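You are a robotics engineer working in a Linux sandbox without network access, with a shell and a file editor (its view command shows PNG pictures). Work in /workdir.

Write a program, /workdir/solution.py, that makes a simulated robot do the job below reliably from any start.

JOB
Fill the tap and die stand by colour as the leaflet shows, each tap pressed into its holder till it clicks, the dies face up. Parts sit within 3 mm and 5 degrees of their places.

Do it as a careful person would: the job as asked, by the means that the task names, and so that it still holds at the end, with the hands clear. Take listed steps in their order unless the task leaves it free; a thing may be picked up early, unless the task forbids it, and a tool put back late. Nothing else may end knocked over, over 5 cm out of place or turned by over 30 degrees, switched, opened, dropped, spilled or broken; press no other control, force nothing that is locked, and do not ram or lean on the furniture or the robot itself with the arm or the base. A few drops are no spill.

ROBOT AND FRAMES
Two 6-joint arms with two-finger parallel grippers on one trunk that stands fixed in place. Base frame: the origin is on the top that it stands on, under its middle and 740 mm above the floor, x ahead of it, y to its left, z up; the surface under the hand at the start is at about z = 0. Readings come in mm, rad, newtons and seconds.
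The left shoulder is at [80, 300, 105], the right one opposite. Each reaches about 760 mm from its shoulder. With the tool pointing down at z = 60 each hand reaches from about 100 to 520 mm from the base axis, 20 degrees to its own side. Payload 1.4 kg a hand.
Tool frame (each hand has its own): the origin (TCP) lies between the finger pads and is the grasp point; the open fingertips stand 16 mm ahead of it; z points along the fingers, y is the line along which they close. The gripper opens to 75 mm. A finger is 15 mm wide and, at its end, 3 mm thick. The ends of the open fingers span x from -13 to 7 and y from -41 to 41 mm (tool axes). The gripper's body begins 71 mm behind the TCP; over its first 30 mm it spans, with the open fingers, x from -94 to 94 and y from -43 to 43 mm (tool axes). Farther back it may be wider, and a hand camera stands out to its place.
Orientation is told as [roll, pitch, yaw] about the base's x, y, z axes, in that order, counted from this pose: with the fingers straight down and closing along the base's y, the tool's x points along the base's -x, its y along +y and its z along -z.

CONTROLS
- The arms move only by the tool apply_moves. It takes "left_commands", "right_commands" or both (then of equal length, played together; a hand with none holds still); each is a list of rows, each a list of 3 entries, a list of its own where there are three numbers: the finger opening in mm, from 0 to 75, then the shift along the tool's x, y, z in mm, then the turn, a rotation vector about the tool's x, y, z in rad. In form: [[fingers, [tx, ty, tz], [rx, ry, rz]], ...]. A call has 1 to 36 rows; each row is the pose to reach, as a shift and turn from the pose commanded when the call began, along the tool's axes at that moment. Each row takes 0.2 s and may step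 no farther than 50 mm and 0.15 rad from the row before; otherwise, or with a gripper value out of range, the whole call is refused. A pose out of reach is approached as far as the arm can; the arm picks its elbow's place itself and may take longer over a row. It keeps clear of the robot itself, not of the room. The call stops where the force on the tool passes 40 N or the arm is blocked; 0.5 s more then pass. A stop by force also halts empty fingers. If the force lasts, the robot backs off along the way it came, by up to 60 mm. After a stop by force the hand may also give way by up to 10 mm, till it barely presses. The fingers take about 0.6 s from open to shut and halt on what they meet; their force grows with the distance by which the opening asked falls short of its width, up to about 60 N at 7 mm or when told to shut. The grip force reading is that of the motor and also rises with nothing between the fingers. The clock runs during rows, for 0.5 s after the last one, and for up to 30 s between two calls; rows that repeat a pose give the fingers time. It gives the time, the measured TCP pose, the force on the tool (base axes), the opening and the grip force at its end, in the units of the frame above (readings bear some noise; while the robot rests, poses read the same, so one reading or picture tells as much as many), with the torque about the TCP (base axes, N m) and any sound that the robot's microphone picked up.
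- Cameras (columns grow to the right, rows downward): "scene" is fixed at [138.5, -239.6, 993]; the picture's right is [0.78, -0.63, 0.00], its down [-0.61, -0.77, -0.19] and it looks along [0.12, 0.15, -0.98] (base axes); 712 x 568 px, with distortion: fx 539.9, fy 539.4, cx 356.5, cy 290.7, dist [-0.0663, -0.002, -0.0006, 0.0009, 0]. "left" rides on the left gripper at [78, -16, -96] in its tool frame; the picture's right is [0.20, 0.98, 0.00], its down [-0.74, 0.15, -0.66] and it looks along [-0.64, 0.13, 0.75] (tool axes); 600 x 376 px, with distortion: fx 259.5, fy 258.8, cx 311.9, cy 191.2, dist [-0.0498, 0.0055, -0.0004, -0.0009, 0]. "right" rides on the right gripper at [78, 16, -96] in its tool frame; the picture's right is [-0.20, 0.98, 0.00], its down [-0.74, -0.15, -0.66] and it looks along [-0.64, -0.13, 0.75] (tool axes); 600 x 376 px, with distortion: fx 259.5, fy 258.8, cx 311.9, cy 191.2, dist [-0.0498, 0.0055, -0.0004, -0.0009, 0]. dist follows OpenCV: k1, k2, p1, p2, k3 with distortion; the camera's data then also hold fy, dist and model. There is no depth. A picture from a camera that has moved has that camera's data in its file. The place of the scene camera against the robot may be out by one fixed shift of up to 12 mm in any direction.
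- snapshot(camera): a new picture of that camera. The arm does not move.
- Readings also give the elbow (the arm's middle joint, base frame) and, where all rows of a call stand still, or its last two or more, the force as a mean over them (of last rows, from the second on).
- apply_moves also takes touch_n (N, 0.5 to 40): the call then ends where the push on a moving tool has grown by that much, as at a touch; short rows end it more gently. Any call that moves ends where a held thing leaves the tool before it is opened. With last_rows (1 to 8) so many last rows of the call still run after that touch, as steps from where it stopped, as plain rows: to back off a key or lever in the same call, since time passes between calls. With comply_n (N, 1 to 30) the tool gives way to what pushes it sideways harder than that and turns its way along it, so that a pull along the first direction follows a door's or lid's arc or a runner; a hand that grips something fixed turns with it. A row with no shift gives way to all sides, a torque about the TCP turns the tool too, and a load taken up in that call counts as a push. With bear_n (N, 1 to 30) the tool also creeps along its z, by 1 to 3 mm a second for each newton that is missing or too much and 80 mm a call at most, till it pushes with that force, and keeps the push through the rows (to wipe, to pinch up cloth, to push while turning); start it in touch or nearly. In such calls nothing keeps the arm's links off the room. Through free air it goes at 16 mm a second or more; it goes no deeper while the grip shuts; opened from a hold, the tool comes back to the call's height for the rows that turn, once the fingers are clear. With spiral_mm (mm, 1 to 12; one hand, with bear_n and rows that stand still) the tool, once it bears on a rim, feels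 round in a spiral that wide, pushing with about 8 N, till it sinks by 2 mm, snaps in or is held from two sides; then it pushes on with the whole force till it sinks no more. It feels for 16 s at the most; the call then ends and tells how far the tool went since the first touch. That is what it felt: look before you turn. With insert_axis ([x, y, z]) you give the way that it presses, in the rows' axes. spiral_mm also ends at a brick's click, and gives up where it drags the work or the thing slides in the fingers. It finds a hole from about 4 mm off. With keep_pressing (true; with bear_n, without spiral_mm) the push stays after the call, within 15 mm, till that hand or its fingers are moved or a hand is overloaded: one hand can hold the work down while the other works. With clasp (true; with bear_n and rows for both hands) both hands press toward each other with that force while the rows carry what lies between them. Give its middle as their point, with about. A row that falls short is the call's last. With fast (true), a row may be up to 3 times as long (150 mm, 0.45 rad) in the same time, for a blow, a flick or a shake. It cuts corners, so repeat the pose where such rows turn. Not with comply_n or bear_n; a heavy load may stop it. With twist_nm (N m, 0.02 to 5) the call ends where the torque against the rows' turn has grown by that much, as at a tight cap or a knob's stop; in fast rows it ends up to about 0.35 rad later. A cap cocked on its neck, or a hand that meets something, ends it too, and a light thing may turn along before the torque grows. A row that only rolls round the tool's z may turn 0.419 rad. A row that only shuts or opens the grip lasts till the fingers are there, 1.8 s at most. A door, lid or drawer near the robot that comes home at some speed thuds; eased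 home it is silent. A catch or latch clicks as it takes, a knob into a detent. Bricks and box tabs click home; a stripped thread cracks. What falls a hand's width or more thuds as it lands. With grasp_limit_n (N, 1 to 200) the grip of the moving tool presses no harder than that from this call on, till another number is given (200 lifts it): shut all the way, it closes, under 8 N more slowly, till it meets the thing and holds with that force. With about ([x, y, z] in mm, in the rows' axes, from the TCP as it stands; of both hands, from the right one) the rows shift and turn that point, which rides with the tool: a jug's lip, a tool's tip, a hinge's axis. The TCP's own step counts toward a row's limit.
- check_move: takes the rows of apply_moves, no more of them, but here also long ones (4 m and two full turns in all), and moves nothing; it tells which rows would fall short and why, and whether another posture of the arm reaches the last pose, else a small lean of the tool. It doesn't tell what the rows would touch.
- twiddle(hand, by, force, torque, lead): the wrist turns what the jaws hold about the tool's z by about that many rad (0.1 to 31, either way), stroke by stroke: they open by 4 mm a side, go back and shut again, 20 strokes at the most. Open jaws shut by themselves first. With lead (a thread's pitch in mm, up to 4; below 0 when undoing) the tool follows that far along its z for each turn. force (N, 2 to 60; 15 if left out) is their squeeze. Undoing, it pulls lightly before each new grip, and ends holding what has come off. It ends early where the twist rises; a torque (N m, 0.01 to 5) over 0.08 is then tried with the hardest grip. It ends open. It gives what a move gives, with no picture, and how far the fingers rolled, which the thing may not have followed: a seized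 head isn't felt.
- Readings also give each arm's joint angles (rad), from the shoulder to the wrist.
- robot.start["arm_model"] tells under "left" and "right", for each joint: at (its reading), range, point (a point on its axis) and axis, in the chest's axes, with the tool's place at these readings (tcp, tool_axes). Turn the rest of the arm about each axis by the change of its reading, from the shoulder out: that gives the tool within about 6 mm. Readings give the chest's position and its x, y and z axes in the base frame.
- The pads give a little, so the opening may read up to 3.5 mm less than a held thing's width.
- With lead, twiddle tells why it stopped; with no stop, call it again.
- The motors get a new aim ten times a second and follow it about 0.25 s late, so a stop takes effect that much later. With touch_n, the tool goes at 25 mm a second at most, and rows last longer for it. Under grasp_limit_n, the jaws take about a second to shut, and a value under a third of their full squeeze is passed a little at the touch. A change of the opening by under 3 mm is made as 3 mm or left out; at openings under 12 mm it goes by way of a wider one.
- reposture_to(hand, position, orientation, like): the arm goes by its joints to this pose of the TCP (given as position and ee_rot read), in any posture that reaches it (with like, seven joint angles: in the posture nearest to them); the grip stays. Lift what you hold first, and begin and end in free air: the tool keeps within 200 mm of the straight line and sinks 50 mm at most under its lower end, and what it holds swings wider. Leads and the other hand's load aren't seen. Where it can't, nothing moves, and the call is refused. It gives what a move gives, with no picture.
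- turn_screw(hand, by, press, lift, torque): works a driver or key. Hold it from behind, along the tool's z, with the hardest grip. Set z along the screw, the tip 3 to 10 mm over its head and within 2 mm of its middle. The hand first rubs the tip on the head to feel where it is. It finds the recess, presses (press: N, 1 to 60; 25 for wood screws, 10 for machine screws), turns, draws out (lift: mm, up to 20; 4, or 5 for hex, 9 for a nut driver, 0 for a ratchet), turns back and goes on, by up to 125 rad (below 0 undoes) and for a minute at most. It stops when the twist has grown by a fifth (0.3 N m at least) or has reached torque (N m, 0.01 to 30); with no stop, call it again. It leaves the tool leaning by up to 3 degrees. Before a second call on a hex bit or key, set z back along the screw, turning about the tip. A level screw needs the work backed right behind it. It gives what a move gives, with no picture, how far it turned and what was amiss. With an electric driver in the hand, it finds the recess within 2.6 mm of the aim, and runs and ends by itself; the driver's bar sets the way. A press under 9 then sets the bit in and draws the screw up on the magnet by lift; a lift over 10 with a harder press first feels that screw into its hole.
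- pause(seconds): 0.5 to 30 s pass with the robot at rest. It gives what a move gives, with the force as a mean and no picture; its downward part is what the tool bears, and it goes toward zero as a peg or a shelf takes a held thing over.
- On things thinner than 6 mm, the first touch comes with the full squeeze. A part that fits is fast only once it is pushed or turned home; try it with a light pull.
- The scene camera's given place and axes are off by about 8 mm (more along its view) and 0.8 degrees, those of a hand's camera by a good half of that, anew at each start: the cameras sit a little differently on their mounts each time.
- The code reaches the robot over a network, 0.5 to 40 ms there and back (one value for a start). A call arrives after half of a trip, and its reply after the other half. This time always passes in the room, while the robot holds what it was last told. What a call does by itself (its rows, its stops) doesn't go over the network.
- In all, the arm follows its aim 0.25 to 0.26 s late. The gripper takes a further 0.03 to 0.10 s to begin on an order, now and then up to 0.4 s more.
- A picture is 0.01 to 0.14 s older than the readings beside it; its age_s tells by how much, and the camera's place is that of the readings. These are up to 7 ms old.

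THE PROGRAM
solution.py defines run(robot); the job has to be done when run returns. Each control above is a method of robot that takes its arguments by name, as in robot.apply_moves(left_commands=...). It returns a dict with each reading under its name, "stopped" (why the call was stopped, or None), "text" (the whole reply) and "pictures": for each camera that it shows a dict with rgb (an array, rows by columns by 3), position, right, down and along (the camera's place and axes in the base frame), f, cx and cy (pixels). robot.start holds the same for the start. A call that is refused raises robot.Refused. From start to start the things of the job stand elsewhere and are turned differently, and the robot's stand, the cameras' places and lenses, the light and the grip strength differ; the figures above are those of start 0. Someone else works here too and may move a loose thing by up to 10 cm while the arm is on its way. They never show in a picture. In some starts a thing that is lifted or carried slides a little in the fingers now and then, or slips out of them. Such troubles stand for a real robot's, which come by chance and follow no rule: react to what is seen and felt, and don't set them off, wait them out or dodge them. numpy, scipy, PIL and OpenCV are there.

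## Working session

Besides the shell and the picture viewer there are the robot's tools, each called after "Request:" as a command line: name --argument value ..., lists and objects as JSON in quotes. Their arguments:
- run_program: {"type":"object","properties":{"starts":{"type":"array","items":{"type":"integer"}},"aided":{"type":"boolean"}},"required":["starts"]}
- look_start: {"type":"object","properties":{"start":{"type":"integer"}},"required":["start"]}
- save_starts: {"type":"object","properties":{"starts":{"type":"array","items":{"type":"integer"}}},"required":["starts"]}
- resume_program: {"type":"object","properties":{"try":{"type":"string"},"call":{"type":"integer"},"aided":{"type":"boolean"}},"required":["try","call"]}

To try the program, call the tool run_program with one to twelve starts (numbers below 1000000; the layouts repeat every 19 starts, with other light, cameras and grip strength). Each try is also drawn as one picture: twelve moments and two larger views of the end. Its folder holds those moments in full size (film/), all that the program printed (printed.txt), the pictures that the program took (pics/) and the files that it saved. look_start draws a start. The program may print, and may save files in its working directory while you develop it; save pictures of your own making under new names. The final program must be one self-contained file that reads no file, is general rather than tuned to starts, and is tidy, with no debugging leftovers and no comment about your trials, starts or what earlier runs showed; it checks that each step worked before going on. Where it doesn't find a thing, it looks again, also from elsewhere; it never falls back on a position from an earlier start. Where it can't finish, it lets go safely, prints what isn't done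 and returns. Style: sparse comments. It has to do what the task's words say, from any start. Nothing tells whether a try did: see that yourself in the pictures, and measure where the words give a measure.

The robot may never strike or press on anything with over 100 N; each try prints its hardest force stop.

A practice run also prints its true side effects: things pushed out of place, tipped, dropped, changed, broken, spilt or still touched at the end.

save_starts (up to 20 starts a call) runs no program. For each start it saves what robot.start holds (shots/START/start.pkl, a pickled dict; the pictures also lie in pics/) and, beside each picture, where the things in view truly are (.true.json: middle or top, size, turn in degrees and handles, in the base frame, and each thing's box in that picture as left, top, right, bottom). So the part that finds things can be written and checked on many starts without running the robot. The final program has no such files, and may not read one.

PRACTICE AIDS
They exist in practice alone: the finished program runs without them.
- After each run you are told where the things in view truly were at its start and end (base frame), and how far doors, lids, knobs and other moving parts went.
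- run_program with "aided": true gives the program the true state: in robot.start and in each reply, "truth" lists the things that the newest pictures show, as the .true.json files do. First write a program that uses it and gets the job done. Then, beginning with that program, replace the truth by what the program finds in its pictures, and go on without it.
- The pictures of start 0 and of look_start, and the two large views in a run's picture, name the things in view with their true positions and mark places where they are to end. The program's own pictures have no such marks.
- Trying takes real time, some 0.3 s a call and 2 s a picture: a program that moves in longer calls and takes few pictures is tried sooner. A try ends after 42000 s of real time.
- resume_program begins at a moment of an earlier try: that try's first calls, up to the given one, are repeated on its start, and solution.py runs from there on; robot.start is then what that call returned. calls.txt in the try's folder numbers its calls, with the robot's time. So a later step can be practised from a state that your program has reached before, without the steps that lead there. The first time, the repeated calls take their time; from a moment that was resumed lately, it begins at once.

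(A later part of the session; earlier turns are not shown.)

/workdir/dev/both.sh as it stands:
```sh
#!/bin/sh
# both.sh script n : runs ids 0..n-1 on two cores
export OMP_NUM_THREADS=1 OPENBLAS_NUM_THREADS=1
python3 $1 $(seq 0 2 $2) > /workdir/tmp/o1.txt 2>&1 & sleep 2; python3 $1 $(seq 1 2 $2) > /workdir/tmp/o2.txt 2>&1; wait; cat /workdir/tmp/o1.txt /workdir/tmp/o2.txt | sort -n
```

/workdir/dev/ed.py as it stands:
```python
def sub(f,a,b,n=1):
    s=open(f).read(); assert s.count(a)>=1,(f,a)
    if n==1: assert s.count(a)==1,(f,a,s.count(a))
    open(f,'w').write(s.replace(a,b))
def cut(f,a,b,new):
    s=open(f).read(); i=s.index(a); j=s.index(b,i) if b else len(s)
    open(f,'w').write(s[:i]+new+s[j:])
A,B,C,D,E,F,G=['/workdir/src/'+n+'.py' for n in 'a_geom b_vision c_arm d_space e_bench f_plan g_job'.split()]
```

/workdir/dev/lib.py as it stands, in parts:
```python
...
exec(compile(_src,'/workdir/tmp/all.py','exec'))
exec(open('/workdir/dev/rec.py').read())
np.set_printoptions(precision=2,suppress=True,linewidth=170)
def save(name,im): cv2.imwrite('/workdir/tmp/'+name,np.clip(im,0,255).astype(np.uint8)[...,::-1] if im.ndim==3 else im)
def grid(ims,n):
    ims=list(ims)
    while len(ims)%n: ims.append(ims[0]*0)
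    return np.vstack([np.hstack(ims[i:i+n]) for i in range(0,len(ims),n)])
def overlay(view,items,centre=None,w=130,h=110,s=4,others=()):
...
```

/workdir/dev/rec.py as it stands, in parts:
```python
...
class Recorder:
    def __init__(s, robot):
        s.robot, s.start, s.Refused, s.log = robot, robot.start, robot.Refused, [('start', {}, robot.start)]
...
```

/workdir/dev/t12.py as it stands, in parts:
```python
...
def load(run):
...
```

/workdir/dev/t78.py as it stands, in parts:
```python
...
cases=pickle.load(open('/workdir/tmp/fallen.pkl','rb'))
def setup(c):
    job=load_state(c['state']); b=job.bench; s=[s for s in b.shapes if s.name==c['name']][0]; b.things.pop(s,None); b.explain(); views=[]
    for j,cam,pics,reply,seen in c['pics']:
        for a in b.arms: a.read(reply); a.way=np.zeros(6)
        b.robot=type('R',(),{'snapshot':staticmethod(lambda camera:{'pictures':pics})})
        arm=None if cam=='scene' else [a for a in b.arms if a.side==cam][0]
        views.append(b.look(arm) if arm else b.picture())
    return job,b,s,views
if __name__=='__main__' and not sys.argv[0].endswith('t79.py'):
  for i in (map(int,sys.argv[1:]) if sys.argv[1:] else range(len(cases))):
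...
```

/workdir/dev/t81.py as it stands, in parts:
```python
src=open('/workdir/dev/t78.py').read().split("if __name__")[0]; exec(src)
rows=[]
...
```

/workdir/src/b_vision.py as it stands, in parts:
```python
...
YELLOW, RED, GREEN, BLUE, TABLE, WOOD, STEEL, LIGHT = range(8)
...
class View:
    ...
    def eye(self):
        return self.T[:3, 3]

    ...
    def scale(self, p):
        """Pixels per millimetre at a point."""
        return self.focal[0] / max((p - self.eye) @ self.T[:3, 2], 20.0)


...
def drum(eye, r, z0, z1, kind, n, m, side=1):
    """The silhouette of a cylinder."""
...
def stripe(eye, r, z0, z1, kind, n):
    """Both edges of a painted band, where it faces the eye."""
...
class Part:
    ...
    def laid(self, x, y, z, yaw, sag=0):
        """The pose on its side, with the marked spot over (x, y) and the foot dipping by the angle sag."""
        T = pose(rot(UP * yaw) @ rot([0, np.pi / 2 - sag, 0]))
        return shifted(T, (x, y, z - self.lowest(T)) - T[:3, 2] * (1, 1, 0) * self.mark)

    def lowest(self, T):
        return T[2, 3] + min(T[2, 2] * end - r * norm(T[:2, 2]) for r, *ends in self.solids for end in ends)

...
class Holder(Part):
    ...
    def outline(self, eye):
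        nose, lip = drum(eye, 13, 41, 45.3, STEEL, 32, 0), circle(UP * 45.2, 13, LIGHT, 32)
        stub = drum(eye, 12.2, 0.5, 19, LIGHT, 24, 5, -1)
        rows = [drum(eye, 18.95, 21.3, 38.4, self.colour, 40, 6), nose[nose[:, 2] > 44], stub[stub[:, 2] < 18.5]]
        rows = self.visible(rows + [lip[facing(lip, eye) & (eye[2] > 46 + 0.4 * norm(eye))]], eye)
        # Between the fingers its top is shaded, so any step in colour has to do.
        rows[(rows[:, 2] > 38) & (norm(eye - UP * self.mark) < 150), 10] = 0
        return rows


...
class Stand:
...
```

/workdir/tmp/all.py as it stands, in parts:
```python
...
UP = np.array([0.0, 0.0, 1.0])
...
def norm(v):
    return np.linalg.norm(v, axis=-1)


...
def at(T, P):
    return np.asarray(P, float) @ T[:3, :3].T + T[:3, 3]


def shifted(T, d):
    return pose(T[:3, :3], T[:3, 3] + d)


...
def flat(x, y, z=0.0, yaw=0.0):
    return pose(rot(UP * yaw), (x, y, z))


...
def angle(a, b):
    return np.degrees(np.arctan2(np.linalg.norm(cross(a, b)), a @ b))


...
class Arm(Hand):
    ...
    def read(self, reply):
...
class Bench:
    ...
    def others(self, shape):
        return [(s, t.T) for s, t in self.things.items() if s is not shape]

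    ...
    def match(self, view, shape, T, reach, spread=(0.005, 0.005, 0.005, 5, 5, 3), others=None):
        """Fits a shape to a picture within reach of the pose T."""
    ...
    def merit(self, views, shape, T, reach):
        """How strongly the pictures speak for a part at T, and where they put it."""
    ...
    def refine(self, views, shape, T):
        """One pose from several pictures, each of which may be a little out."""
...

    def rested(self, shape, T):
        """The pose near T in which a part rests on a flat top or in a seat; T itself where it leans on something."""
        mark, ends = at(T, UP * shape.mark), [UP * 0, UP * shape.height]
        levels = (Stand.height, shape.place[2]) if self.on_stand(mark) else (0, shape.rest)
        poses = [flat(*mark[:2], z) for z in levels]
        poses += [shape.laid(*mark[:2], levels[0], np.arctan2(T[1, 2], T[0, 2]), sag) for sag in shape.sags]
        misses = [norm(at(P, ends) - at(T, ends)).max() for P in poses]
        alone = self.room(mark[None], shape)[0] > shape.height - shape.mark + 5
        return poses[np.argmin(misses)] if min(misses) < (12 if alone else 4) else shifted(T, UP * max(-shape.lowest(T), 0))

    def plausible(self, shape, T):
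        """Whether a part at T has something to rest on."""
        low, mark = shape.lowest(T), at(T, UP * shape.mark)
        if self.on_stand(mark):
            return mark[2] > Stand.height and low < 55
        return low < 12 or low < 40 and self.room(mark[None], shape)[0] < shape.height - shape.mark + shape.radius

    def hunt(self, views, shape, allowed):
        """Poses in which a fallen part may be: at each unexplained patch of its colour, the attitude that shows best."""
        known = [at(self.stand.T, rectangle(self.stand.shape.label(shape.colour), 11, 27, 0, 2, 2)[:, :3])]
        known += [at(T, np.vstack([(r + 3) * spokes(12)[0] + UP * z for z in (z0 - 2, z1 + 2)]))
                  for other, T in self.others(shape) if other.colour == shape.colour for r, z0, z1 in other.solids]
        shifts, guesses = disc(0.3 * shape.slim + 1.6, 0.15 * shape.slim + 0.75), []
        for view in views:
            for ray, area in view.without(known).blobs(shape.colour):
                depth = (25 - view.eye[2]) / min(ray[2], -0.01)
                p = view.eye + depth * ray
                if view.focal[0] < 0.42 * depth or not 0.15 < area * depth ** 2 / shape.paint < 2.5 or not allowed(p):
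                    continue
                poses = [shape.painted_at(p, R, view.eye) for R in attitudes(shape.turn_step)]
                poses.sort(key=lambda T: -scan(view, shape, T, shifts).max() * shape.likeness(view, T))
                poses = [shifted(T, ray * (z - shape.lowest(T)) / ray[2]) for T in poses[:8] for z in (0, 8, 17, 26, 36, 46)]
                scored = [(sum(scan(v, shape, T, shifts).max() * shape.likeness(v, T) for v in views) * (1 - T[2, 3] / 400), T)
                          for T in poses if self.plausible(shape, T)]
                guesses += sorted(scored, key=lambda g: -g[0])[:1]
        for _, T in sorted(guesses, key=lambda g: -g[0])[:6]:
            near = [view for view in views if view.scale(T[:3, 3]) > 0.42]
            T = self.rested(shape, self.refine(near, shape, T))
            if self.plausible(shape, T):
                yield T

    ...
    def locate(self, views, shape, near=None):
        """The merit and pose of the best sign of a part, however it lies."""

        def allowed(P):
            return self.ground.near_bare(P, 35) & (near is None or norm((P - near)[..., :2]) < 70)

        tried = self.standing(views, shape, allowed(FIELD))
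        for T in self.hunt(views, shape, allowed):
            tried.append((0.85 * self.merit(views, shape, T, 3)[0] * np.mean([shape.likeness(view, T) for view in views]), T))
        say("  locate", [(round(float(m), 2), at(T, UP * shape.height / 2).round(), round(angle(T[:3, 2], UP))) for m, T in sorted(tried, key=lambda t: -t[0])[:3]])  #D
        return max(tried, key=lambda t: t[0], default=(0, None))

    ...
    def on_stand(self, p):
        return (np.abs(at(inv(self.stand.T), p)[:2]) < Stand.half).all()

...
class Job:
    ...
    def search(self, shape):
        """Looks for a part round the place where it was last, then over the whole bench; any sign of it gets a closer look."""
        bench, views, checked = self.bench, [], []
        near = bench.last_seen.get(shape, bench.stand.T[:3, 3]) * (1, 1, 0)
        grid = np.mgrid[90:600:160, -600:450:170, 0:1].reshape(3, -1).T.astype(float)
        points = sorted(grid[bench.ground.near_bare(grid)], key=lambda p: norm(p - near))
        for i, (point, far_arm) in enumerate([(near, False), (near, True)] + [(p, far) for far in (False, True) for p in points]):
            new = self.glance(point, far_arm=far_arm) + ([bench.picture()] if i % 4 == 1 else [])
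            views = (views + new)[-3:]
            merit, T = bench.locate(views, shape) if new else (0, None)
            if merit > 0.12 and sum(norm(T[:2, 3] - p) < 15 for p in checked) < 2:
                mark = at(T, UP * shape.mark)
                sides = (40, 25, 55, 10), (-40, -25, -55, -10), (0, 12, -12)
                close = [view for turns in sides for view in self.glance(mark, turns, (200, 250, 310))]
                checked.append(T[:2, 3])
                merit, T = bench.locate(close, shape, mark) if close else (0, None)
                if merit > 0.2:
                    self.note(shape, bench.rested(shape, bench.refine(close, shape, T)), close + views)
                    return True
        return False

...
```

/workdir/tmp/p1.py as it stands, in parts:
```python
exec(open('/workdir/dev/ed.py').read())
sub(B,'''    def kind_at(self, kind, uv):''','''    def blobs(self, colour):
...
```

```bash
cd /workdir && cat dev/rec.py; cat src/c_arm.py
```

```text
import pickle, time, traceback
np.set_printoptions(precision=1, suppress=True, linewidth=200)
class Recorder:
    def __init__(s, robot):
        s.robot, s.start, s.Refused, s.log = robot, robot.start, robot.Refused, [('start', {}, robot.start)]
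    def __getattr__(s, name):
        def call(**kw):
            r = getattr(s.robot, name)(**kw); s.log.append((name, kw, r)); return r
        return call
    def dump(s):
        pickle.dump(s.log, open('log.pkl', 'wb'))
REC = None; SHOWN = []; NOTES = []; T0 = time.time()
def say(*a):
    NOTES.append('%4d ' % (len(REC.log) - 1 if REC else 0) + ' '.join(str(round(x, 2) if isinstance(x, float) else x) for x in a))
def describe(G):
    return '(yaw %d tilt %d)' % (np.degrees(np.arctan2(-G[0, 1], G[1, 1])), round(np.degrees(np.arctan2(-G[2, 0], -G[2, 2]))))
def truth(shape):
    c, k = shape.name.split(); name = c + {'die': ' banded die', 'holder': ' tap holder', 'tap': ' ringed tap'}[k]
    for t in REC.log[-1][2].get('truth') or []:
        if t['name'] == name: say('  TRUE', name, t['centre'], 'tilt', t['tilt'], t['foot_top_z'])
def remark(r):
    ex = [l for l in r.get('text', '').split('\n') if not l.startswith(('left_', 'right_', 'chest', 'clock', 'head')) and 'joints allow' not in l and l.strip()]
    if REC and len(REC.log) > 1 and (ex or r.get('stopped')): say('REMARK', r.get('stopped'), ex)
def compare(shape, T, rim):
    tr = {t['name']: t for t in REC.log[-1][2].get('truth') or []}
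    c, k = shape.name.split()
    if k == 'tap' and c + ' ringed tap' in tr and c + ' tap holder' in tr:
        say('  ERR', np.array(tr[c + ' ringed tap']['centre']) - tr[c + ' tap holder']['centre'] - UP * 23 - (at(T, UP * shape.height / 2) - rim))
    name = c + {'die': ' banded die', 'holder': ' tap holder'}.get(k, '')
    if name in tr: say('  ERR', np.array(tr[name]['centre']) - at(T, UP * shape.height / 2), 'rim', rim)
def show(view, items, tag):
    SHOWN.append((len(REC.log) - 1, tag, view.T.copy(), [(s.name, T.copy()) for s, T in items]))
def finish():
    REC.dump(); pickle.dump(SHOWN, open('shown.pkl', 'wb')); open('notes.txt', 'w').write('\n'.join(NOTES) + '\n')
    print('real time %.0f' % (time.time() - T0))
class _P(pickle.Pickler):
    def persistent_id(s, o):
        if isinstance(o, type) and globals().get(o.__name__) is o and o.__module__ == Job.__module__: return o.__name__
        if type(o).__name__ in ('Recorder', 'Dropper') or getattr(o, '__name__', '') == 'watched': return 'REC'
class _U(pickle.Unpickler):
    def persistent_load(s, n): return globals()[n]
def save_state(job, folder='.'):
    job.bench.views = None; field, job.bench.ground.field = job.bench.ground.field, None
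    _P(open('%s/state_%d.pkl' % (folder, len(REC.log) - 1), 'wb')).dump(job)
    job.bench.ground.field = field
def load_state(path):
    job = _U(open(path, 'rb')).load()
    for a in job.bench.arms: a.came_by = a.q[None]
    job.troubles = {}; job.__dict__.pop('travel', None)
    return job


# ---------------------------------------------------------------- the arms

class Camera:
    """The fixed camera, with the error of its given pose."""

    def __init__(self):
        self.x = np.zeros(6)
        self.mean, self.info = np.zeros(6), np.diag(1 / np.array([0.012] * 3 + [9, 9, 14]) ** 2)

    def camera(self, state):
        return nudged(state, self.x)

    def sensitivity(self, state, p):
        return rigid_sensitivity(self.camera(state), p)


def rigid_sensitivity(T, p):
    """Turn, and shift at p, per turn and shift along the axes of T."""
    R = T[:3, :3]
    return np.block([[R, np.zeros((3, 3))], [cross(R.T, p - T[:3, 3]).T, R]])


class Hand:
    """Where a hand truly is: joint offsets, sag, backlash, the camera's seat and the base's lean, learnt from pictures."""
    SPREAD = np.array([0.03] * 6 + [0.002, 0.002, 0.01, 0.01, 0.01, 0.01] + [0.003]
                      + [0.008] * 3 + [4, 4, 6] + [0.004, 0.007, 0.001, 1.5, 2, 1.5])

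    def __init__(self, start, side):
        self.side = side
        self.chain, self.motors = (Chain(start["arm_model"][side], np.array(start["chest position"], float)) for _ in range(2))
        self.mean, self.info = np.zeros(25), np.diag(1 / self.SPREAD ** 2)
        self.mean[[1, 20]] = 0.012, -0.018
        self.x = self.mean.copy()
        reading = pose(Rotation.from_euler("xyz", start[side + "_ee_rot"]).as_matrix() @ DOWN, start[side + "_position"])
        self.seat = inv(reading) @ View(start["pictures"][side]).T

    @property
    def x(self):
        return self._x

    @x.setter
    def x(self, x):
        base = flat(*self.chain.base)
        self._x, self.chain.lean = x, nudged(base, x[19:]) @ inv(base)

    @property
    def mount(self):
        return nudged(self.seat, self.x[13:19])

    def terms(self, q, way):
        weight = self.chain.weight(q)
        slack = np.clip(weight / 0.05 - np.multiply(way, (1, 0, 0, 0, 0, 1)), -1, 1)
        return np.c_[np.eye(6), np.diag(weight - (0, 4, 5, 0, 0, 0)), slack]

    def true_joints(self, q, way):
        return q + self.terms(q, way) @ self.x[:13]

    def camera(self, state):
        return self.chain.fk(self.true_joints(*state)) @ self.mount

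    def sensitivity(self, state, p):
        T, points, axes = self.chain.links(self.true_joints(*state))
        joints = np.vstack([axes.T, cross(axes, p - points).T]) @ self.terms(*state)
        return np.c_[joints, rigid_sensitivity(T @ self.mount, p), rigid_sensitivity(flat(*self.chain.base), p)]

    def fit_mount(self, views):
        """Finds the camera's seat from the fingers' outline in pictures, given as (view, gap)."""
        info, x = np.diag(1 / self.SPREAD[13:19] ** 2), np.zeros(6)
        for view, gap in views:
            keep, view.T, view.open = (view.T, view.open), nudged(self.seat, x), np.ones_like(view.open)
            cov = np.linalg.inv(info)
            reach = 3 * np.sqrt(cov[3, 3]) + 1
            shifts = np.vstack([disc(reach, 0.8) + UP * z * reach for z in (-1, -0.5, 0, 0.5, 1)]) @ view.T[:3, :3].T
            S = rigid_sensitivity(view.T, np.zeros(3))
            fit = Fit(view, Fingers(gap), best_shift(view, Fingers(gap), np.eye(4), shifts), S @ cov @ S.T * 4)
            if fit.support > 0.45:
                seen = inv(self.seat) @ inv(fit.T) @ view.T
                gain = S.T @ fit.info @ S
                x = np.linalg.solve(info + gain, info @ x + gain @ np.r_[rotvec(seen[:3, :3]), seen[:3, 3]])
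                info = info + gain
            view.T, view.open = keep
        self.x[13:19] = self.mean[13:19] = x
        self.info[13:19, 13:19] = info

    def mask(self, view, gap):
        for hull in Fingers(gap).hulls():
            uv = np.clip(view.project(hull, self.mount), -2000, 2000)
            cv2.fillConvexPoly(view.open, cv2.convexHull(uv.round().astype(np.int32)), 0)
        view.open = cv2.erode(view.open, np.ones((7, 7), np.uint8))


class Arm(Hand):
    """Moves one arm in joint space, leading each joint by its friction and by the load."""
    STIFFNESS = np.array([80, 80, 80, 10, 10, 10]) * 1e3
    FRICTION = np.array([6, 13, 17, 14, 12, 17]) * 1e-3
    BREAKAWAY = np.array([13, 33, 26, 25, 20, 18]) * 1e-3
    SCATTER = np.array([2.5, 4, 4.5, 2, 1.5, 2]) * 1e-3
    LINK_BALLS, UPPER_BALLS, BODY_BALLS = 8, 12, 30

    def __init__(self, robot, side):
        super().__init__(robot.start, side)
        self.robot, self.opening, self.load, self.clicked = robot, 75.0, None, False
        self.stick, self.kick = self.FRICTION.copy(), np.tile(self.BREAKAWAY, (2, 1))
        self.way, self.doubt = np.zeros(6), np.ones(6)
        self.read(robot.start)
        self.aim, self.came_by = self.q.copy(), self.q[None]

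    def read(self, reply):
        q = np.array(reply[self.side + "_joint angles"])[JOINTS]
        T = self.motors.fk(q)
        R = Rotation.from_euler("xyz", reply[self.side + "_ee_rot"]).as_matrix() @ DOWN
        w = 1 / np.array([0.15] * 3 + [8e-4] * 3)
        miss = np.r_[reply[self.side + "_position"] - T[:3, 3], rotvec(R @ T[:3, :3].T)] * w
        A = self.motors.jacobian(q) * w[:, None]
        self.q = q + np.linalg.solve(A.T @ A + np.eye(6) / 7e-4 ** 2, A.T @ miss)
        self.gap, self.reply = reply[self.side + "_finger_gap"], reply
        self.clicked = self.clicked or any(word in str(reply.get("heard")) for word in ("snap", "click"))
        remark(reply)  #D

    @property
    def posture(self):
        return self.true_joints(self.q, self.way)

    @property
    def T(self):
        return self.chain.fk(self.posture)

    def lookout(self, heading, radius, z, turn, tilt):
        heading, turn = -np.sign(self.chain.base[1]) * np.radians([heading, turn])
        p = self.chain.base + radius * np.array([np.cos(heading), np.sin(heading)])
        return pose(tool_rot(heading + turn, np.radians(tilt)), (*p, z))

    @property
    def parking(self):
        return self.lookout(-5, 190, 185, 0, 10)

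    def readings_for(self, q):
        return q - self.terms(q, 0) @ self.x[:13]

    def spring(self, q, force, point):
        """The lead of the joints' aims that makes a point of the tool exert a force."""
        return self.chain.jacobian(q, point)[:3].T @ force / self.STIFFNESS

    def sag(self, q):
        return 0 if self.load is None else self.spring(q, UP * self.load[0], self.load[1])

    def commands(self, poses, opening):
        """The rows from the first of some poses through the others."""
        steps = [inv(poses[0]) @ T for T in poses[1:]]
        return {self.side + "_commands": [[opening, D[:3, 3].tolist(), rotvec(D[:3, :3]).tolist()] for D in steps]}

    def allows(self, T):
        """Whether the robot's own guard lets the arm fold as far as a true pose needs."""
        q = self.chain.ik(T)
        if q is None or q[2] < 2.15:
            return q is not None
        poses = [self.motors.fk(q) for q in np.linspace(self.aim, self.readings_for(q), 13)]
        try:
            return "no clear posture" not in self.robot.check_move(**self.commands(poses, 75))["text"]
        except self.robot.Refused:
            return True

    def send(self, aims):
        limits = self.motors.limits
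        aims = np.clip(aims, limits[:, 0] + 0.002, limits[:, 1] - 0.002)
        poses = [self.motors.fk(self.aim)]
        for T in map(self.motors.fk, aims):
            last = poses[-1]
            n = int(max(norm(T[:3, 3] - last[:3, 3]) / 48, norm(rotvec(T[:3, :3] @ last[:3, :3].T)) / 0.14)) + 1
            poses += [between(last, T, (i + 1) / n) for i in range(n)]
        for i in range(0, len(poses) - 1, 36):
            try:
                self.read(self.robot.apply_moves(**self.commands(poses[i:i + 37], self.opening)))
            except self.robot.Refused:
                raise Snag("the move was refused")
            if self.reply["stopped"] or "out of reach" in self.reply["text"]:
                self.aim, self.doubt = self.q + self.sag(self.q), np.ones(6)
                raise Snag("the arm was stopped")
        self.aim = aims[-1]
        if self.load and self.gap < 3:
            raise Snag("the part slipped out")

    def follow(self, path, free=True):
        """Leads the joints along a path of readings; in free air, what they then lack corrects the leads."""
        last = turn = self.q
        way, rub, aims = np.zeros(6), np.zeros(6), []
        for q in path:
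            moving, sign = np.abs(q - last) > 3e-4, np.sign(q - last)
            turn = np.where(moving & (sign * way < 0), last, turn)
            way, rub = np.where(moving, sign, way), np.where(moving, sign * self.stick, rub)
            last = np.where(moving, q, last)
            aims.append(last + rub + self.sag(q))
        self.send(aims + aims[-1:])
        if free and np.abs(self.q - last).max() > 0.05 + 0.03 * self.doubt.max():
            self.send(aims[:-6:-1])
            self.doubt = np.ones(6)
            raise Snag("the arm met something")
        moved = (self.q - turn) * way > 4e-3
        self.way = np.where(moved, way, self.way)
        if free:
            surplus = (self.aim - self.q - self.sag(self.q) - way * self.stick) * moved
            self.aim = self.aim - (0.3 + 0.55 * self.doubt) * surplus
            self.stick = np.clip(self.stick + 0.1 * np.clip(surplus * way, -0.01, 0.01), 0.5 * self.FRICTION, 1.7 * self.FRICTION)
            self.doubt = np.where(moved, 0.55 * self.doubt, self.doubt)

    def run(self, corners):
        """Goes through true postures along straight lines in joint space, easing into each."""
        last, path, self.came_by = self.q, [], np.array(corners)
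        for q in map(self.readings_for, corners):
            length = max(np.abs(q - last).max() / 0.11, norm(self.chain.fk(last)[:3, 3] - self.chain.fk(q)[:3, 3]) / 32)
            f = np.linspace(0, 1, int(length * 1.25) + 3)[1:]
            path += [last + (q - last) * x for x in 0.5 * f + 0.5 * np.sin(f * np.pi / 2)]
            last = q
        self.follow(path)

    def slide(self, T, step=12.0, free=True):
        """Goes to a true pose along a straight line, as far as it is within reach."""
        A = self.T
        n = int(max(norm(A[:3, 3] - T[:3, 3]) / step, norm(rotvec(A[:3, :3] @ T[:3, :3].T)) / 0.08)) + 1
        path = self.chain.postures(between(A, T, f) for f in np.linspace(0, 1, n + 1))
        if len(path) > 1:
            self.follow([self.q + self.readings_for(q) - self.readings_for(path[0]) for q in path[1:]], free)

    def pulse(self, step):
        """Brief pulls move joints by less than the jump with which they break loose under a steady one."""
        q, way = self.q, np.sign(step)
        rest, index = q + self.sag(q), ((way > 0).astype(int), np.arange(6))
        self.send([rest + way * self.kick[index] + step / 0.8, rest + step])
        gone = (self.q - q) * way
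        lack = np.abs(step) - gone + 0.004 * (gone < 0.25 * np.abs(step))
        self.kick[index] += 0.7 * np.abs(way) * np.clip(lack, -0.01, 0.01)
        self.kick = np.clip(self.kick, 0.3 * self.BREAKAWAY, 2.2 * self.BREAKAWAY)

    def settle(self, point, goal, sideways, upward, along=UP, tries=5):
        """Brings a point of the tool near a goal, moving as few joints as will do; errors are measured across `along`."""
        W = np.array([[1, 0, -along[0] / along[2]], [0, 1, -along[1] / along[2]], [0, 0, sideways / upward]])
        misses = []
        for _ in range(tries):
            miss, J = W @ (goal - at(self.T, point)), W @ self.chain.jacobian(self.posture, point)[:3]
            misses.append(max(norm(miss[:2]), abs(miss[2])))
            if misses[-1] < sideways or len(misses) > 2 and min(misses) > max(2.5, 0.8 * misses[0]):
                break
            choices = []
            for joints in (list(c) for n in (1, 2, 3) for c in itertools.combinations(range(5), n)):
                A, step = J[:, joints], np.zeros(6)
                step[joints] = np.linalg.solve(A.T @ A + np.eye(len(joints)) * 30 ** 2, A.T @ miss)
                scatter = ((A * self.SCATTER[joints]) ** 2).sum()
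                choices.append((norm(miss - J @ step) ** 2 + norm(30 * step) ** 2 + 0.5 * scatter, step))
            step = min(choices, key=lambda c: c[0])[1]
            q = self.q  #D
            if np.abs(step).max() > 0.025:
                self.follow([self.q + step])
            else:
                self.pulse(step)
            say("    pulse", miss, step * 1e3, (self.q - q) * 1e3)  #D

    def descent(self, point):
        """The way a point of the tool goes when the shoulder alone moves, per millimetre of height."""
        way = self.chain.jacobian(self.posture, point)[:3, 1]
        return way / way[2]

    def dip(self, point, z):
        """Lowers a point of the tool to a height by the shoulder alone; what it meets is touched lightly."""
        lever = self.chain.jacobian(self.posture, point)[2, 1]
        self.follow([self.q + np.eye(6)[1] * (z - at(self.T, point)[2]) / lever], free=False)

    def press(self, point, first, last):
        """Changes a downward push at a point of the tool smoothly between two forces."""
        forces = np.linspace(first, last, int(abs(last - first) / 3.5) + 2)[1:]
        self.send([self.q + self.spring(self.q, -UP * force, point) for force in np.r_[forces, last]])

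    def grip(self, opening):
        self.opening = float(np.clip(opening, 0, 75))
        self.send([self.aim] * 2)

    def balls(self, Q, gap, held=None):
        """Spheres that cover the arm, for each true posture: the held part first, then fingers, hand and links."""
        side = np.sign(self.seat[1, 3])
        hand = Fingers(gap).balls() + [(x, y, -70, 13) for x in (-83, -57, -30, -4) for y in (-32, -11, 11, 32)]
        hand += [(-76, 0, -92, 16), (-44, 0, -92, 30)]
        hand += [(85, 17 * side, -104, 20), (52, 11 * side, -111, 13), (20, 5 * side, -116, 13), (-44, 0, -120, 38)]
        if held:
            shape, T = held
            hand = [(*at(T, p[:3]), p[3]) for p in cover(shape)] + hand
        P, frames, hand = self.chain.point, self.chain.frames(Q), np.array(hand, float)
        groups = [(5, at(self.chain.tool, hand[:, :3])), (3, np.array([P[4] - (21, 0, 0), self.chain.wrist])),
                  (2, np.linspace(P[3], P[2], 6))]
        centres = [p @ frames[j][:, :3, :3].transpose(0, 2, 1) + frames[j][:, None, :3, 3] for j, p in groups]
        return np.concatenate(centres, 1), np.r_[hand[:, 3], [40] * self.LINK_BALLS]

    def bones(self, Q):
        """The base column and the upper arm as capsules."""
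        P, frames = self.chain.point, self.chain.frames(Q)
        shoulder, elbow = (frames[1][:, :3, :3] @ P[j] + frames[1][:, :3, 3] for j in (1, 2))
        return [(np.tile(P[0] * (1, 1, 0), (len(Q), 1)), shoulder, 52), (shoulder, elbow, 36)]


def cover(shape):
    balls = []
    for r, z0, z1 in shape.solids:
        size = min(r, (z1 - z0) / 2)
        turns = np.arange(8) * np.pi / 4 if r > size + 2 else [0]
        balls += [((r - size) * np.cos(a), (r - size) * np.sin(a), z, size)
                  for z in np.linspace(z0 + size, z1 - size, int((z1 - z0) / 2 / size)) for a in turns]
    return balls


class Thing:
    """A shape at the place where it rests."""

    def __init__(self, shape, T):
        self.shape, self.T = shape, T


class Sighting:
    """A thing's pose as one picture gave it, relative to the camera."""
    FLOOR = np.array([0.004] * 3 + [0.5] * 3)

    def __init__(self, thing, fit):
        self.source, self.state, self.thing = fit.view.source, fit.view.state, thing
        self.relative = inv(fit.camera) @ fit.T
        if isinstance(thing.shape, Stand):
            self.info = np.linalg.inv(np.linalg.inv(fit.info + np.diag([1e-2] * 3 + [1e-4] * 3)) + np.diag(self.FLOOR ** 2))
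        else:
            self.info = np.zeros((6, 6))
            self.info[3:, 3:] = np.linalg.inv(np.linalg.inv(fit.info[3:, 3:] * 0.5 + np.eye(3) * 1e-4) + np.eye(3) * 0.8 ** 2)


def adjust(sightings, rounds=5):
    """Refits the cameras' errors and the things' places on the bench to all sightings."""
    sources = list({id(s.source): s.source for s in sightings}.values())
    things = list({id(s.thing): s.thing for s in sightings}.values())
    edges_at = np.cumsum([0] + [len(s.x) for s in sources] + [3] * len(things))
    span = {id(o): slice(a, b) for o, a, b in zip(sources + things, edges_at, edges_at[1:])}
    for turn in range(rounds):
        H, g = np.eye(edges_at[-1]) * 1e-6, np.zeros(edges_at[-1])
        for s in sources:
            i = span[id(s)]
            H[i, i] += s.info
            g[i] += s.info @ (s.x - s.mean)
        for s in sightings:
            seen, T = s.source.camera(s.state) @ s.relative, s.thing.T
            back = np.kron(np.eye(2), seen[:3, :3].T)
            e = back @ np.r_[rotvec(seen[:3, :3] @ T[:3, :3].T), seen[:3, 3] - T[:3, 3]]
            A = np.zeros((6, len(g)))
            A[:, span[id(s.source)]] = back @ s.source.sensitivity(s.state, seen[:3, 3])
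            A[:, span[id(s.thing)]] = -back[:, [3, 4, 2]]
            W = s.info / (1 + e @ s.info @ e / (4 + 30 * 0.3 ** turn * (rounds > 3)) ** 2)
            H += A.T @ W @ A
            g += A.T @ W @ e
        step = -np.linalg.solve(H, g)
        for s in sources:
            s.x = s.x + step[span[id(s)]]
        for t in things:
            dx, dy, yaw = step[span[id(t)]]
            t.T = pose(rot(UP * yaw * isinstance(t.shape, Stand)) @ t.T[:3, :3], t.T[:3, 3] + (dx, dy, 0))
```

```bash
cd /workdir && python3 - <<'E'
exec(open('/workdir/dev/ed.py').read())
sub('/workdir/dev/rec.py',"    job.troubles = {};","    for s in job.bench.shapes: s.__init__(s.colour)\n    job.troubles = {};")
E
sh dev/both.sh dev/t78.py 20
```

```text
0 404 red die [312. 147.   7.] 0 | 0.51 1.09 1.71 1.66 | 0s
1 404 green die [376.  20.  15.] 18 | (-0.05 t0 z-6) (-0.01 t0 z-6) X-0.06 X-0.06 (-0.17 t0 z-6) (0.01 t180 z-5) | 3s
2 404 red holder [ 484. -417.   19.] 90 | 0.19 0.19 0.12 0.06 0.14 0.16 | 6s
3 404 blue holder [ 417. -323.   19.] 71 | 0.35 0.70 1.12 1.24 1.28 0.57 | 9s
4 404 yellow tap [413.  15.  44.] 0 | (0.33 t29 z-3) 0.35 0.37 X0.41 X0.47 0.17 | 10s
5 404 green tap [ 449. -154.   27.] 68 | (0.18 t84 z-14) 0.40 0.40 0.41 0.88 0.97 | 9s
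6 405 red die [ 327. -106.    7.] 0 | 0.45 1.01 1.67 1.84 | 1s
7 405 yellow die [ 505. -109.   15.] 90 | -0.08 0.22 0.30 X0.04 0.07 -0.01 | 4s
8 405 red holder [ 398. -361.   40.] 41 | 0.49 1.00 1.56 1.61 | 4s
9 405 blue holder [ 400. -591.   19.] 90 | 0.33 0.58 0.92 0.91 | 3s
10 405 yellow tap [ 358. -340.   31.] 90 | X0.05 X0.13 0.42 X0.06 0.24 0.58 | 12s
11 405 green tap [ 382. -321.   34.] 88 | X0.00 X0.00 X0.00 (0.00 t50 z7) (0.00 t16 z33) 0.30 | 3s
12 406 yellow die [345.   8.   6.] 0 | 0.27 0.68 1.24 1.17 | 2s
13 406 red die [303.  13.   7.] 180 | 0.23 0.62 0.95 1.07 | 0s
14 406 yellow holder [359. -62.  19.] 90 | (-0.03 t72 z0) 0.16 X-0.05 (-0.01 t108 z4) X-0.02 (-0.07 t72 z0) | 7s
15 406 red holder [ 298. -111.   40.] 41 | 0.37 0.76 0.85 1.03 1.29 | 8s
16 407 green die [ 451. -266.    9.] 180 | 0.22 0.78 1.44 1.80 | 0s
17 407 blue die [281. 299.  27.] 149 | - X-0.08 X-0.15 - - X-0.14 | 1s
18 407 yellow holder [ 358. -154.   45.] 90 | 0.14 0.28 0.42 0.27 0.25 X-0.04 | 4s
19 407 red holder [ 507. -196.   23.] 180 | 0.12 0.24 0.14 X0.02 X0.31 X0.29 | 5s
20 407 blue tap [ 327. -235.   34.] 91 | X0.04 0.75 1.28 1.26 0.86 0.70 | 20s
```

```bash
cd /workdir && export OMP_NUM_THREADS=1 OPENBLAS_NUM_THREADS=1 && cat > dev/t82.py <<'E'
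src=open('/workdir/dev/t78.py').read().split("if __name__")[0]; exec(src)
rows=[]
for a in sys.argv[1:]:
    i,k=map(int,a.split(':'))
    c=cases[i]; job,b,s,views=setup(c); ims=[]
    hand=[v for v,p in zip(views,c['pics']) if p[1]!='scene']; vs=hand[max(k-2,0):k+1]
    Ts=[T for T in b.hunt(vs,s,lambda P:norm((P-c['centre'])[...,:2])<70)]
    if not Ts: print(a,'none'); continue
    T=max(Ts,key=lambda T:b.merit(vs,s,T,3)[0])
    print(a,at(T,UP*s.height/2),round(angle(T[:3,2],UP)),'true',c['centre'],c['tilt'])
    for v in vs:
        f=b.match(v,s,T,3); im=overlay(v,[(s,f.T)],at(T,UP*s.height/2),w=100,h=80,s=3,others=b.others(s)).copy(); cv2.putText(im,'%s %.2f sup %.2f sh %.2f'%(a,v.scale(c['centre']),f.support,f.shown),(5,20),0,0.5,(255,255,255),2); ims.append(im)
    while len(ims)<3: ims.append(np.zeros((240,300,3),np.uint8))
    rows.append(np.hstack(ims))
save('a.png',grid(rows,2))
E
python3 dev/t82.py 1:2 1:5 2:3 7:2 7:5 14:2 14:5 17:2 18:2 19:2
```

```text
1:2 [370.57  10.11   9.  ] 0 true [376.  20.  15.] 18
1:5 [369.74   9.2    9.  ] 0 true [376.  20.  15.] 18
2:3 [ 454.99 -422.49   18.9 ] 90 true [ 484. -417.   19.] 90
7:2 [ 508.74 -113.71   15.  ] 90 true [ 505. -109.   15.] 90
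7:5 [ 498.2  -106.93   15.  ] 90 true [ 505. -109.   15.] 90
14:2 [350.8 -60.2  18.9] 90 true [359. -62.  19.] 90
14:5 [339.75 -81.23  32.13] 99 true [359. -62.  19.] 90
17:2 none
18:2 [ 353.52 -145.69   44.9 ] 90 true [ 358. -154.   45.] 90
19:2 [ 505.84 -187.35   22.4 ] 180 true [ 507. -196.   23.] 180
```

View /workdir/tmp/a.png

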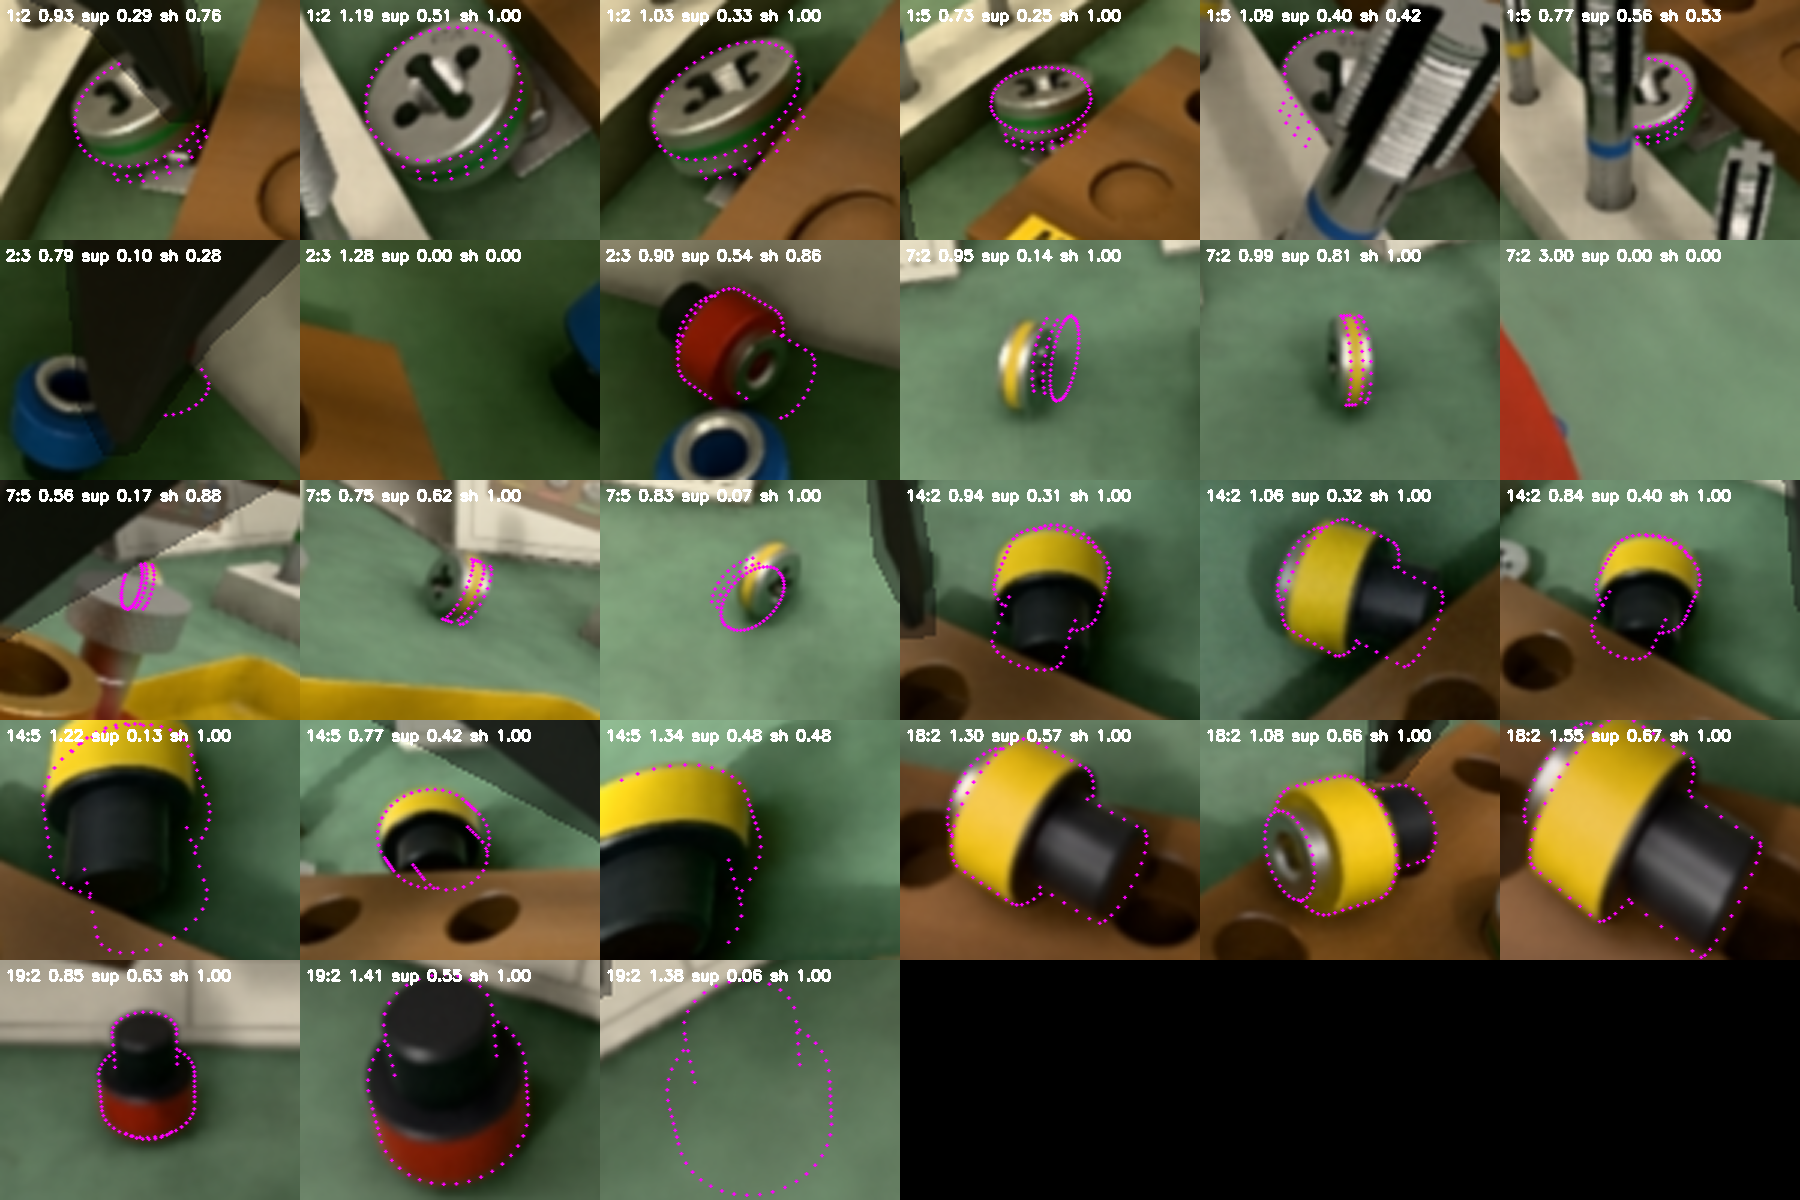

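```bash
cd /workdir && cat > tmp/p2.py <<'E'
exec(open('/workdir/dev/ed.py').read())
sub(B,'''        rows = [drum(eye, 18.95, 21.3, 38.4, self.colour, 40, 6), nose[nose[:, 2] > 44], stub[stub[:, 2] < 18.5]]
''','''        sleeve = drum(eye, 18.95, 21.3, 38.4, self.colour, 40, 6)
        if eye[2] < 20:
            # The sleeve's underside is black.
            band = stripe(eye, 18.95, 21.3, 38.4, self.colour, 40)
            sleeve[sleeve[:, 2] < 22, 9:] = LIGHT, -1
            sleeve = np.vstack([sleeve, band[band[:, 2] < 22]])
        rows = [sleeve, nose[nose[:, 2] > 44], stub[stub[:, 2] < 18.5]]
''')
cut(E,"    def rested(self","    def plausible(",'''    def rested(self, views, shape, T):
        """The pose near T in which a part rests on a flat top or in a seat, unless the pictures show it leaning."""
        T = self.refine(views, shape, T)
        mark, ends = at(T, UP * shape.mark), [UP * 0, UP * shape.height, (shape.slim, 0, 0)]
        levels = (Stand.height, shape.place[2]) if self.on_stand(mark) else (0, shape.rest)
        poses = [flat(*mark[:2], z) for z in levels]
        poses += [shape.laid(*mark[:2], levels[0], np.arctan2(T[1, 2], T[0, 2]), sag) for sag in shape.sags]
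        misses = [norm(at(P, ends[:2]) - at(T, ends[:2])).max() + shape.slim * norm(P[:3, 2] - T[:3, 2]) / 2 for P in poses]
        level, leaning = poses[np.argmin(misses)], shifted(T, UP * max(-shape.lowest(T), 0))
        if min(misses) < 4 or min(misses) < 14 and self.merit(views, shape, level, 8)[0] > 0.6 * self.merit(views, shape, T, 8)[0]:
            return level
        return leaning

''')
sub(E,"mark, ends = at(T, UP * shape.mark), [UP * 0, UP * shape.height, (shape.slim, 0, 0)]","mark, ends = at(T, UP * shape.mark), [UP * 0, UP * shape.height]")
sub(E,"at(P, ends[:2]) - at(T, ends[:2])","at(P, ends) - at(T, ends)")
sub(E,'''            near = [view for view in views if view.scale(T[:3, 3]) > 0.42]
            T = self.rested(shape, self.refine(near, shape, T))
''','''            T = self.rested([view for view in views if view.scale(T[:3, 3]) > 0.42], shape, T)
''')
sub(E,"self.merit(views, shape, T, 3)[0] * np.mean","self.merit(views, shape, T, 8)[0] * np.mean")
sub(G,"bench.rested(shape, bench.refine(close, shape, T))","bench.rested(close, shape, T)")
E
python3 tmp/p2.py && sh dev/both.sh dev/t78.py 20
```

```text
0 404 red die [312. 147.   7.] 0 | 0.51 1.09 1.71 1.66 | 1s
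1 404 green die [376.  20.  15.] 18 | 0.23 0.66 0.88 0.78 0.78 0.20 | 5s
2 404 red holder [ 484. -417.   19.] 90 | (0.21 t106 z5) (0.21 t107 z6) 0.12 (0.06 t108 z3) 0.15 0.13 | 7s
3 404 blue holder [ 417. -323.   19.] 71 | 0.37 0.70 1.14 1.24 1.28 0.57 | 11s
4 404 yellow tap [413.  15.  44.] 0 | (0.33 t29 z-3) 0.35 0.37 X0.41 X0.47 0.17 | 11s
5 404 green tap [ 449. -154.   27.] 68 | (0.11 t88 z-18) 0.40 0.40 0.41 0.88 0.97 | 11s
6 405 red die [ 327. -106.    7.] 0 | 0.45 1.01 1.67 1.84 | 1s
7 405 yellow die [ 505. -109.   15.] 90 | -0.08 0.22 0.30 X0.05 0.08 (0.07 t74 z2) | 6s
8 405 red holder [ 398. -361.   40.] 41 | 0.49 0.96 1.56 1.61 | 5s
9 405 blue holder [ 400. -591.   19.] 90 | 0.33 0.58 0.91 0.91 | 4s
10 405 yellow tap [ 358. -340.   31.] 90 | X0.05 X0.13 0.46 X0.06 0.24 0.62 | 15s
11 405 green tap [ 382. -321.   34.] 88 | X0.00 X0.00 X0.00 (0.00 t50 z7) (0.00 t16 z33) 0.31 | 3s
12 406 yellow die [345.   8.   6.] 0 | 0.27 0.68 1.24 1.17 | 2s
13 406 red die [303.  13.   7.] 180 | 0.23 0.62 0.95 1.07 | 0s
14 406 yellow holder [359. -62.  19.] 90 | 0.19 0.41 0.37 0.29 0.40 0.39 | 8s
15 406 red holder [ 298. -111.   40.] 41 | 0.37 0.75 0.85 1.03 1.29 | 9s
16 407 green die [ 451. -266.    9.] 180 | 0.22 0.78 1.44 1.80 | 1s
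17 407 blue die [281. 299.  27.] 149 | - X-0.06 X-0.15 - - X-0.14 | 2s
18 407 yellow holder [ 358. -154.   45.] 90 | (-0.10 t72 z-18) 0.37 0.42 0.39 0.13 (0.00 t141 z3) | 5s
19 407 red holder [ 507. -196.   23.] 180 | 0.21 0.53 0.43 X0.22 X0.64 X0.64 | 6s
20 407 blue tap [ 327. -235.   34.] 91 | X0.04 0.74 1.26 1.20 0.83 0.67 | 20s
```

```bash
cd /workdir && export OMP_NUM_THREADS=1 OPENBLAS_NUM_THREADS=1 && cat > tmp/q.py <<'E'
exec(open('/workdir/dev/lib.py').read())
cases=pickle.load(open('/workdir/tmp/fallen.pkl','rb'))
for i in (4,7,19,17):
    c=cases[i]; log=pickle.load(open(os.path.dirname(c['state'])+'/log.pkl','rb'))
    k=c['name'].split(); tn=k[0]+{'die':' banded die','holder':' tap holder','tap':' ringed tap'}[k[1]]
    print(i,c['run'],[(j,cam[0],[(t['centre'],t['tilt']) for t in log[j][2]['truth'] if t['name']==tn]) for j,cam,*_ in c['pics']])
E
python3 tmp/q.py; python3 dev/t82.py 7:1 7:4 19:4 4:4 2:1 2:5 18:0 11:3
```

```text
4 030_start404 [(807, 'r', [([413.0, 15.0, 44.0], 0)]), (810, 'l', [([413.0, 15.0, 44.0], 0)]), (811, 's', [([413.0, 15.0, 44.0], 0)]), (814, 'r', [([413.0, 15.0, 44.0], 0)]), (816, 'r', [([413.0, 15.0, 44.0], 0)]), (818, 'r', [([413.0, 15.0, 44.0], 0)]), (820, 'r', [([413.0, 15.0, 44.0], 0)])]
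7 030_start405 [(170, 'r', [([505.0, -109.0, 15.0], 90)]), (173, 'l', [([505.0, -109.0, 15.0], 90)]), (174, 's', [([505.0, -109.0, 15.0], 90)]), (176, 'l', [([505.0, -109.0, 15.0], 90)]), (178, 'l', [([505.0, -109.0, 15.0], 90)]), (180, 'l', [([505.0, -109.0, 15.0], 90)]), (183, 'r', [([505.0, -109.0, 15.0], 90)]), (186, 'l', [([505.0, -109.0, 15.0], 90)]), (188, 'l', [([505.0, -109.0, 15.0], 90)])]
19 030_start407 [(468, 'r', [([507.0, -196.0, 23.0], 180)]), (470, 'r', [([507.0, -196.0, 23.0], 180)]), (472, 'r', [([469.0, -130.0, 23.0], 180)]), (474, 'r', [([469.0, -130.0, 23.0], 180)]), (477, 'l', [([469.0, -130.0, 23.0], 180)]), (478, 's', [([469.0, -130.0, 23.0], 180)]), (481, 'r', [([469.0, -130.0, 23.0], 180)]), (483, 'r', [([469.0, -130.0, 23.0], 180)]), (485, 'r', [([469.0, -130.0, 23.0], 180)])]
17 030_start407 [(166, 'l', [([281.0, 299.0, 27.0], 149)]), (169, 'r', [([281.0, 299.0, 27.0], 149)]), (170, 's', [([281.0, 299.0, 27.0], 149)]), (173, 'l', [([281.0, 299.0, 27.0], 149)]), (175, 'l', [([281.0, 299.0, 27.0], 149)]), (177, 'l', [([281.0, 299.0, 27.0], 149)]), (180, 'r', [([281.0, 299.0, 27.0], 149)]), (181, 's', [([281.0, 299.0, 27.0], 149)]), (184, 'l', [([281.0, 299.0, 27.0], 149)])]
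7:1 [ 508.74 -113.71   15.  ] 90 true [ 505. -109.   15.] 90
7:4 [ 498.2  -106.93   15.  ] 90 true [ 505. -109.   15.] 90
19:4 none
4:4 [403.74   0.56  49.  ] 0 true [413.  15.  44.] 0
2:1 [ 453.72 -421.72   24.92] 107 true [ 484. -417.   19.] 90
2:5 [ 472.29 -431.59   18.9 ] 90 true [ 484. -417.   19.] 90
18:0 [ 367.71 -133.41   26.71] 72 true [ 358. -154.   45.] 90
11:3 [ 382.18 -326.     41.19] 50 true [ 382. -321.   34.] 88
```

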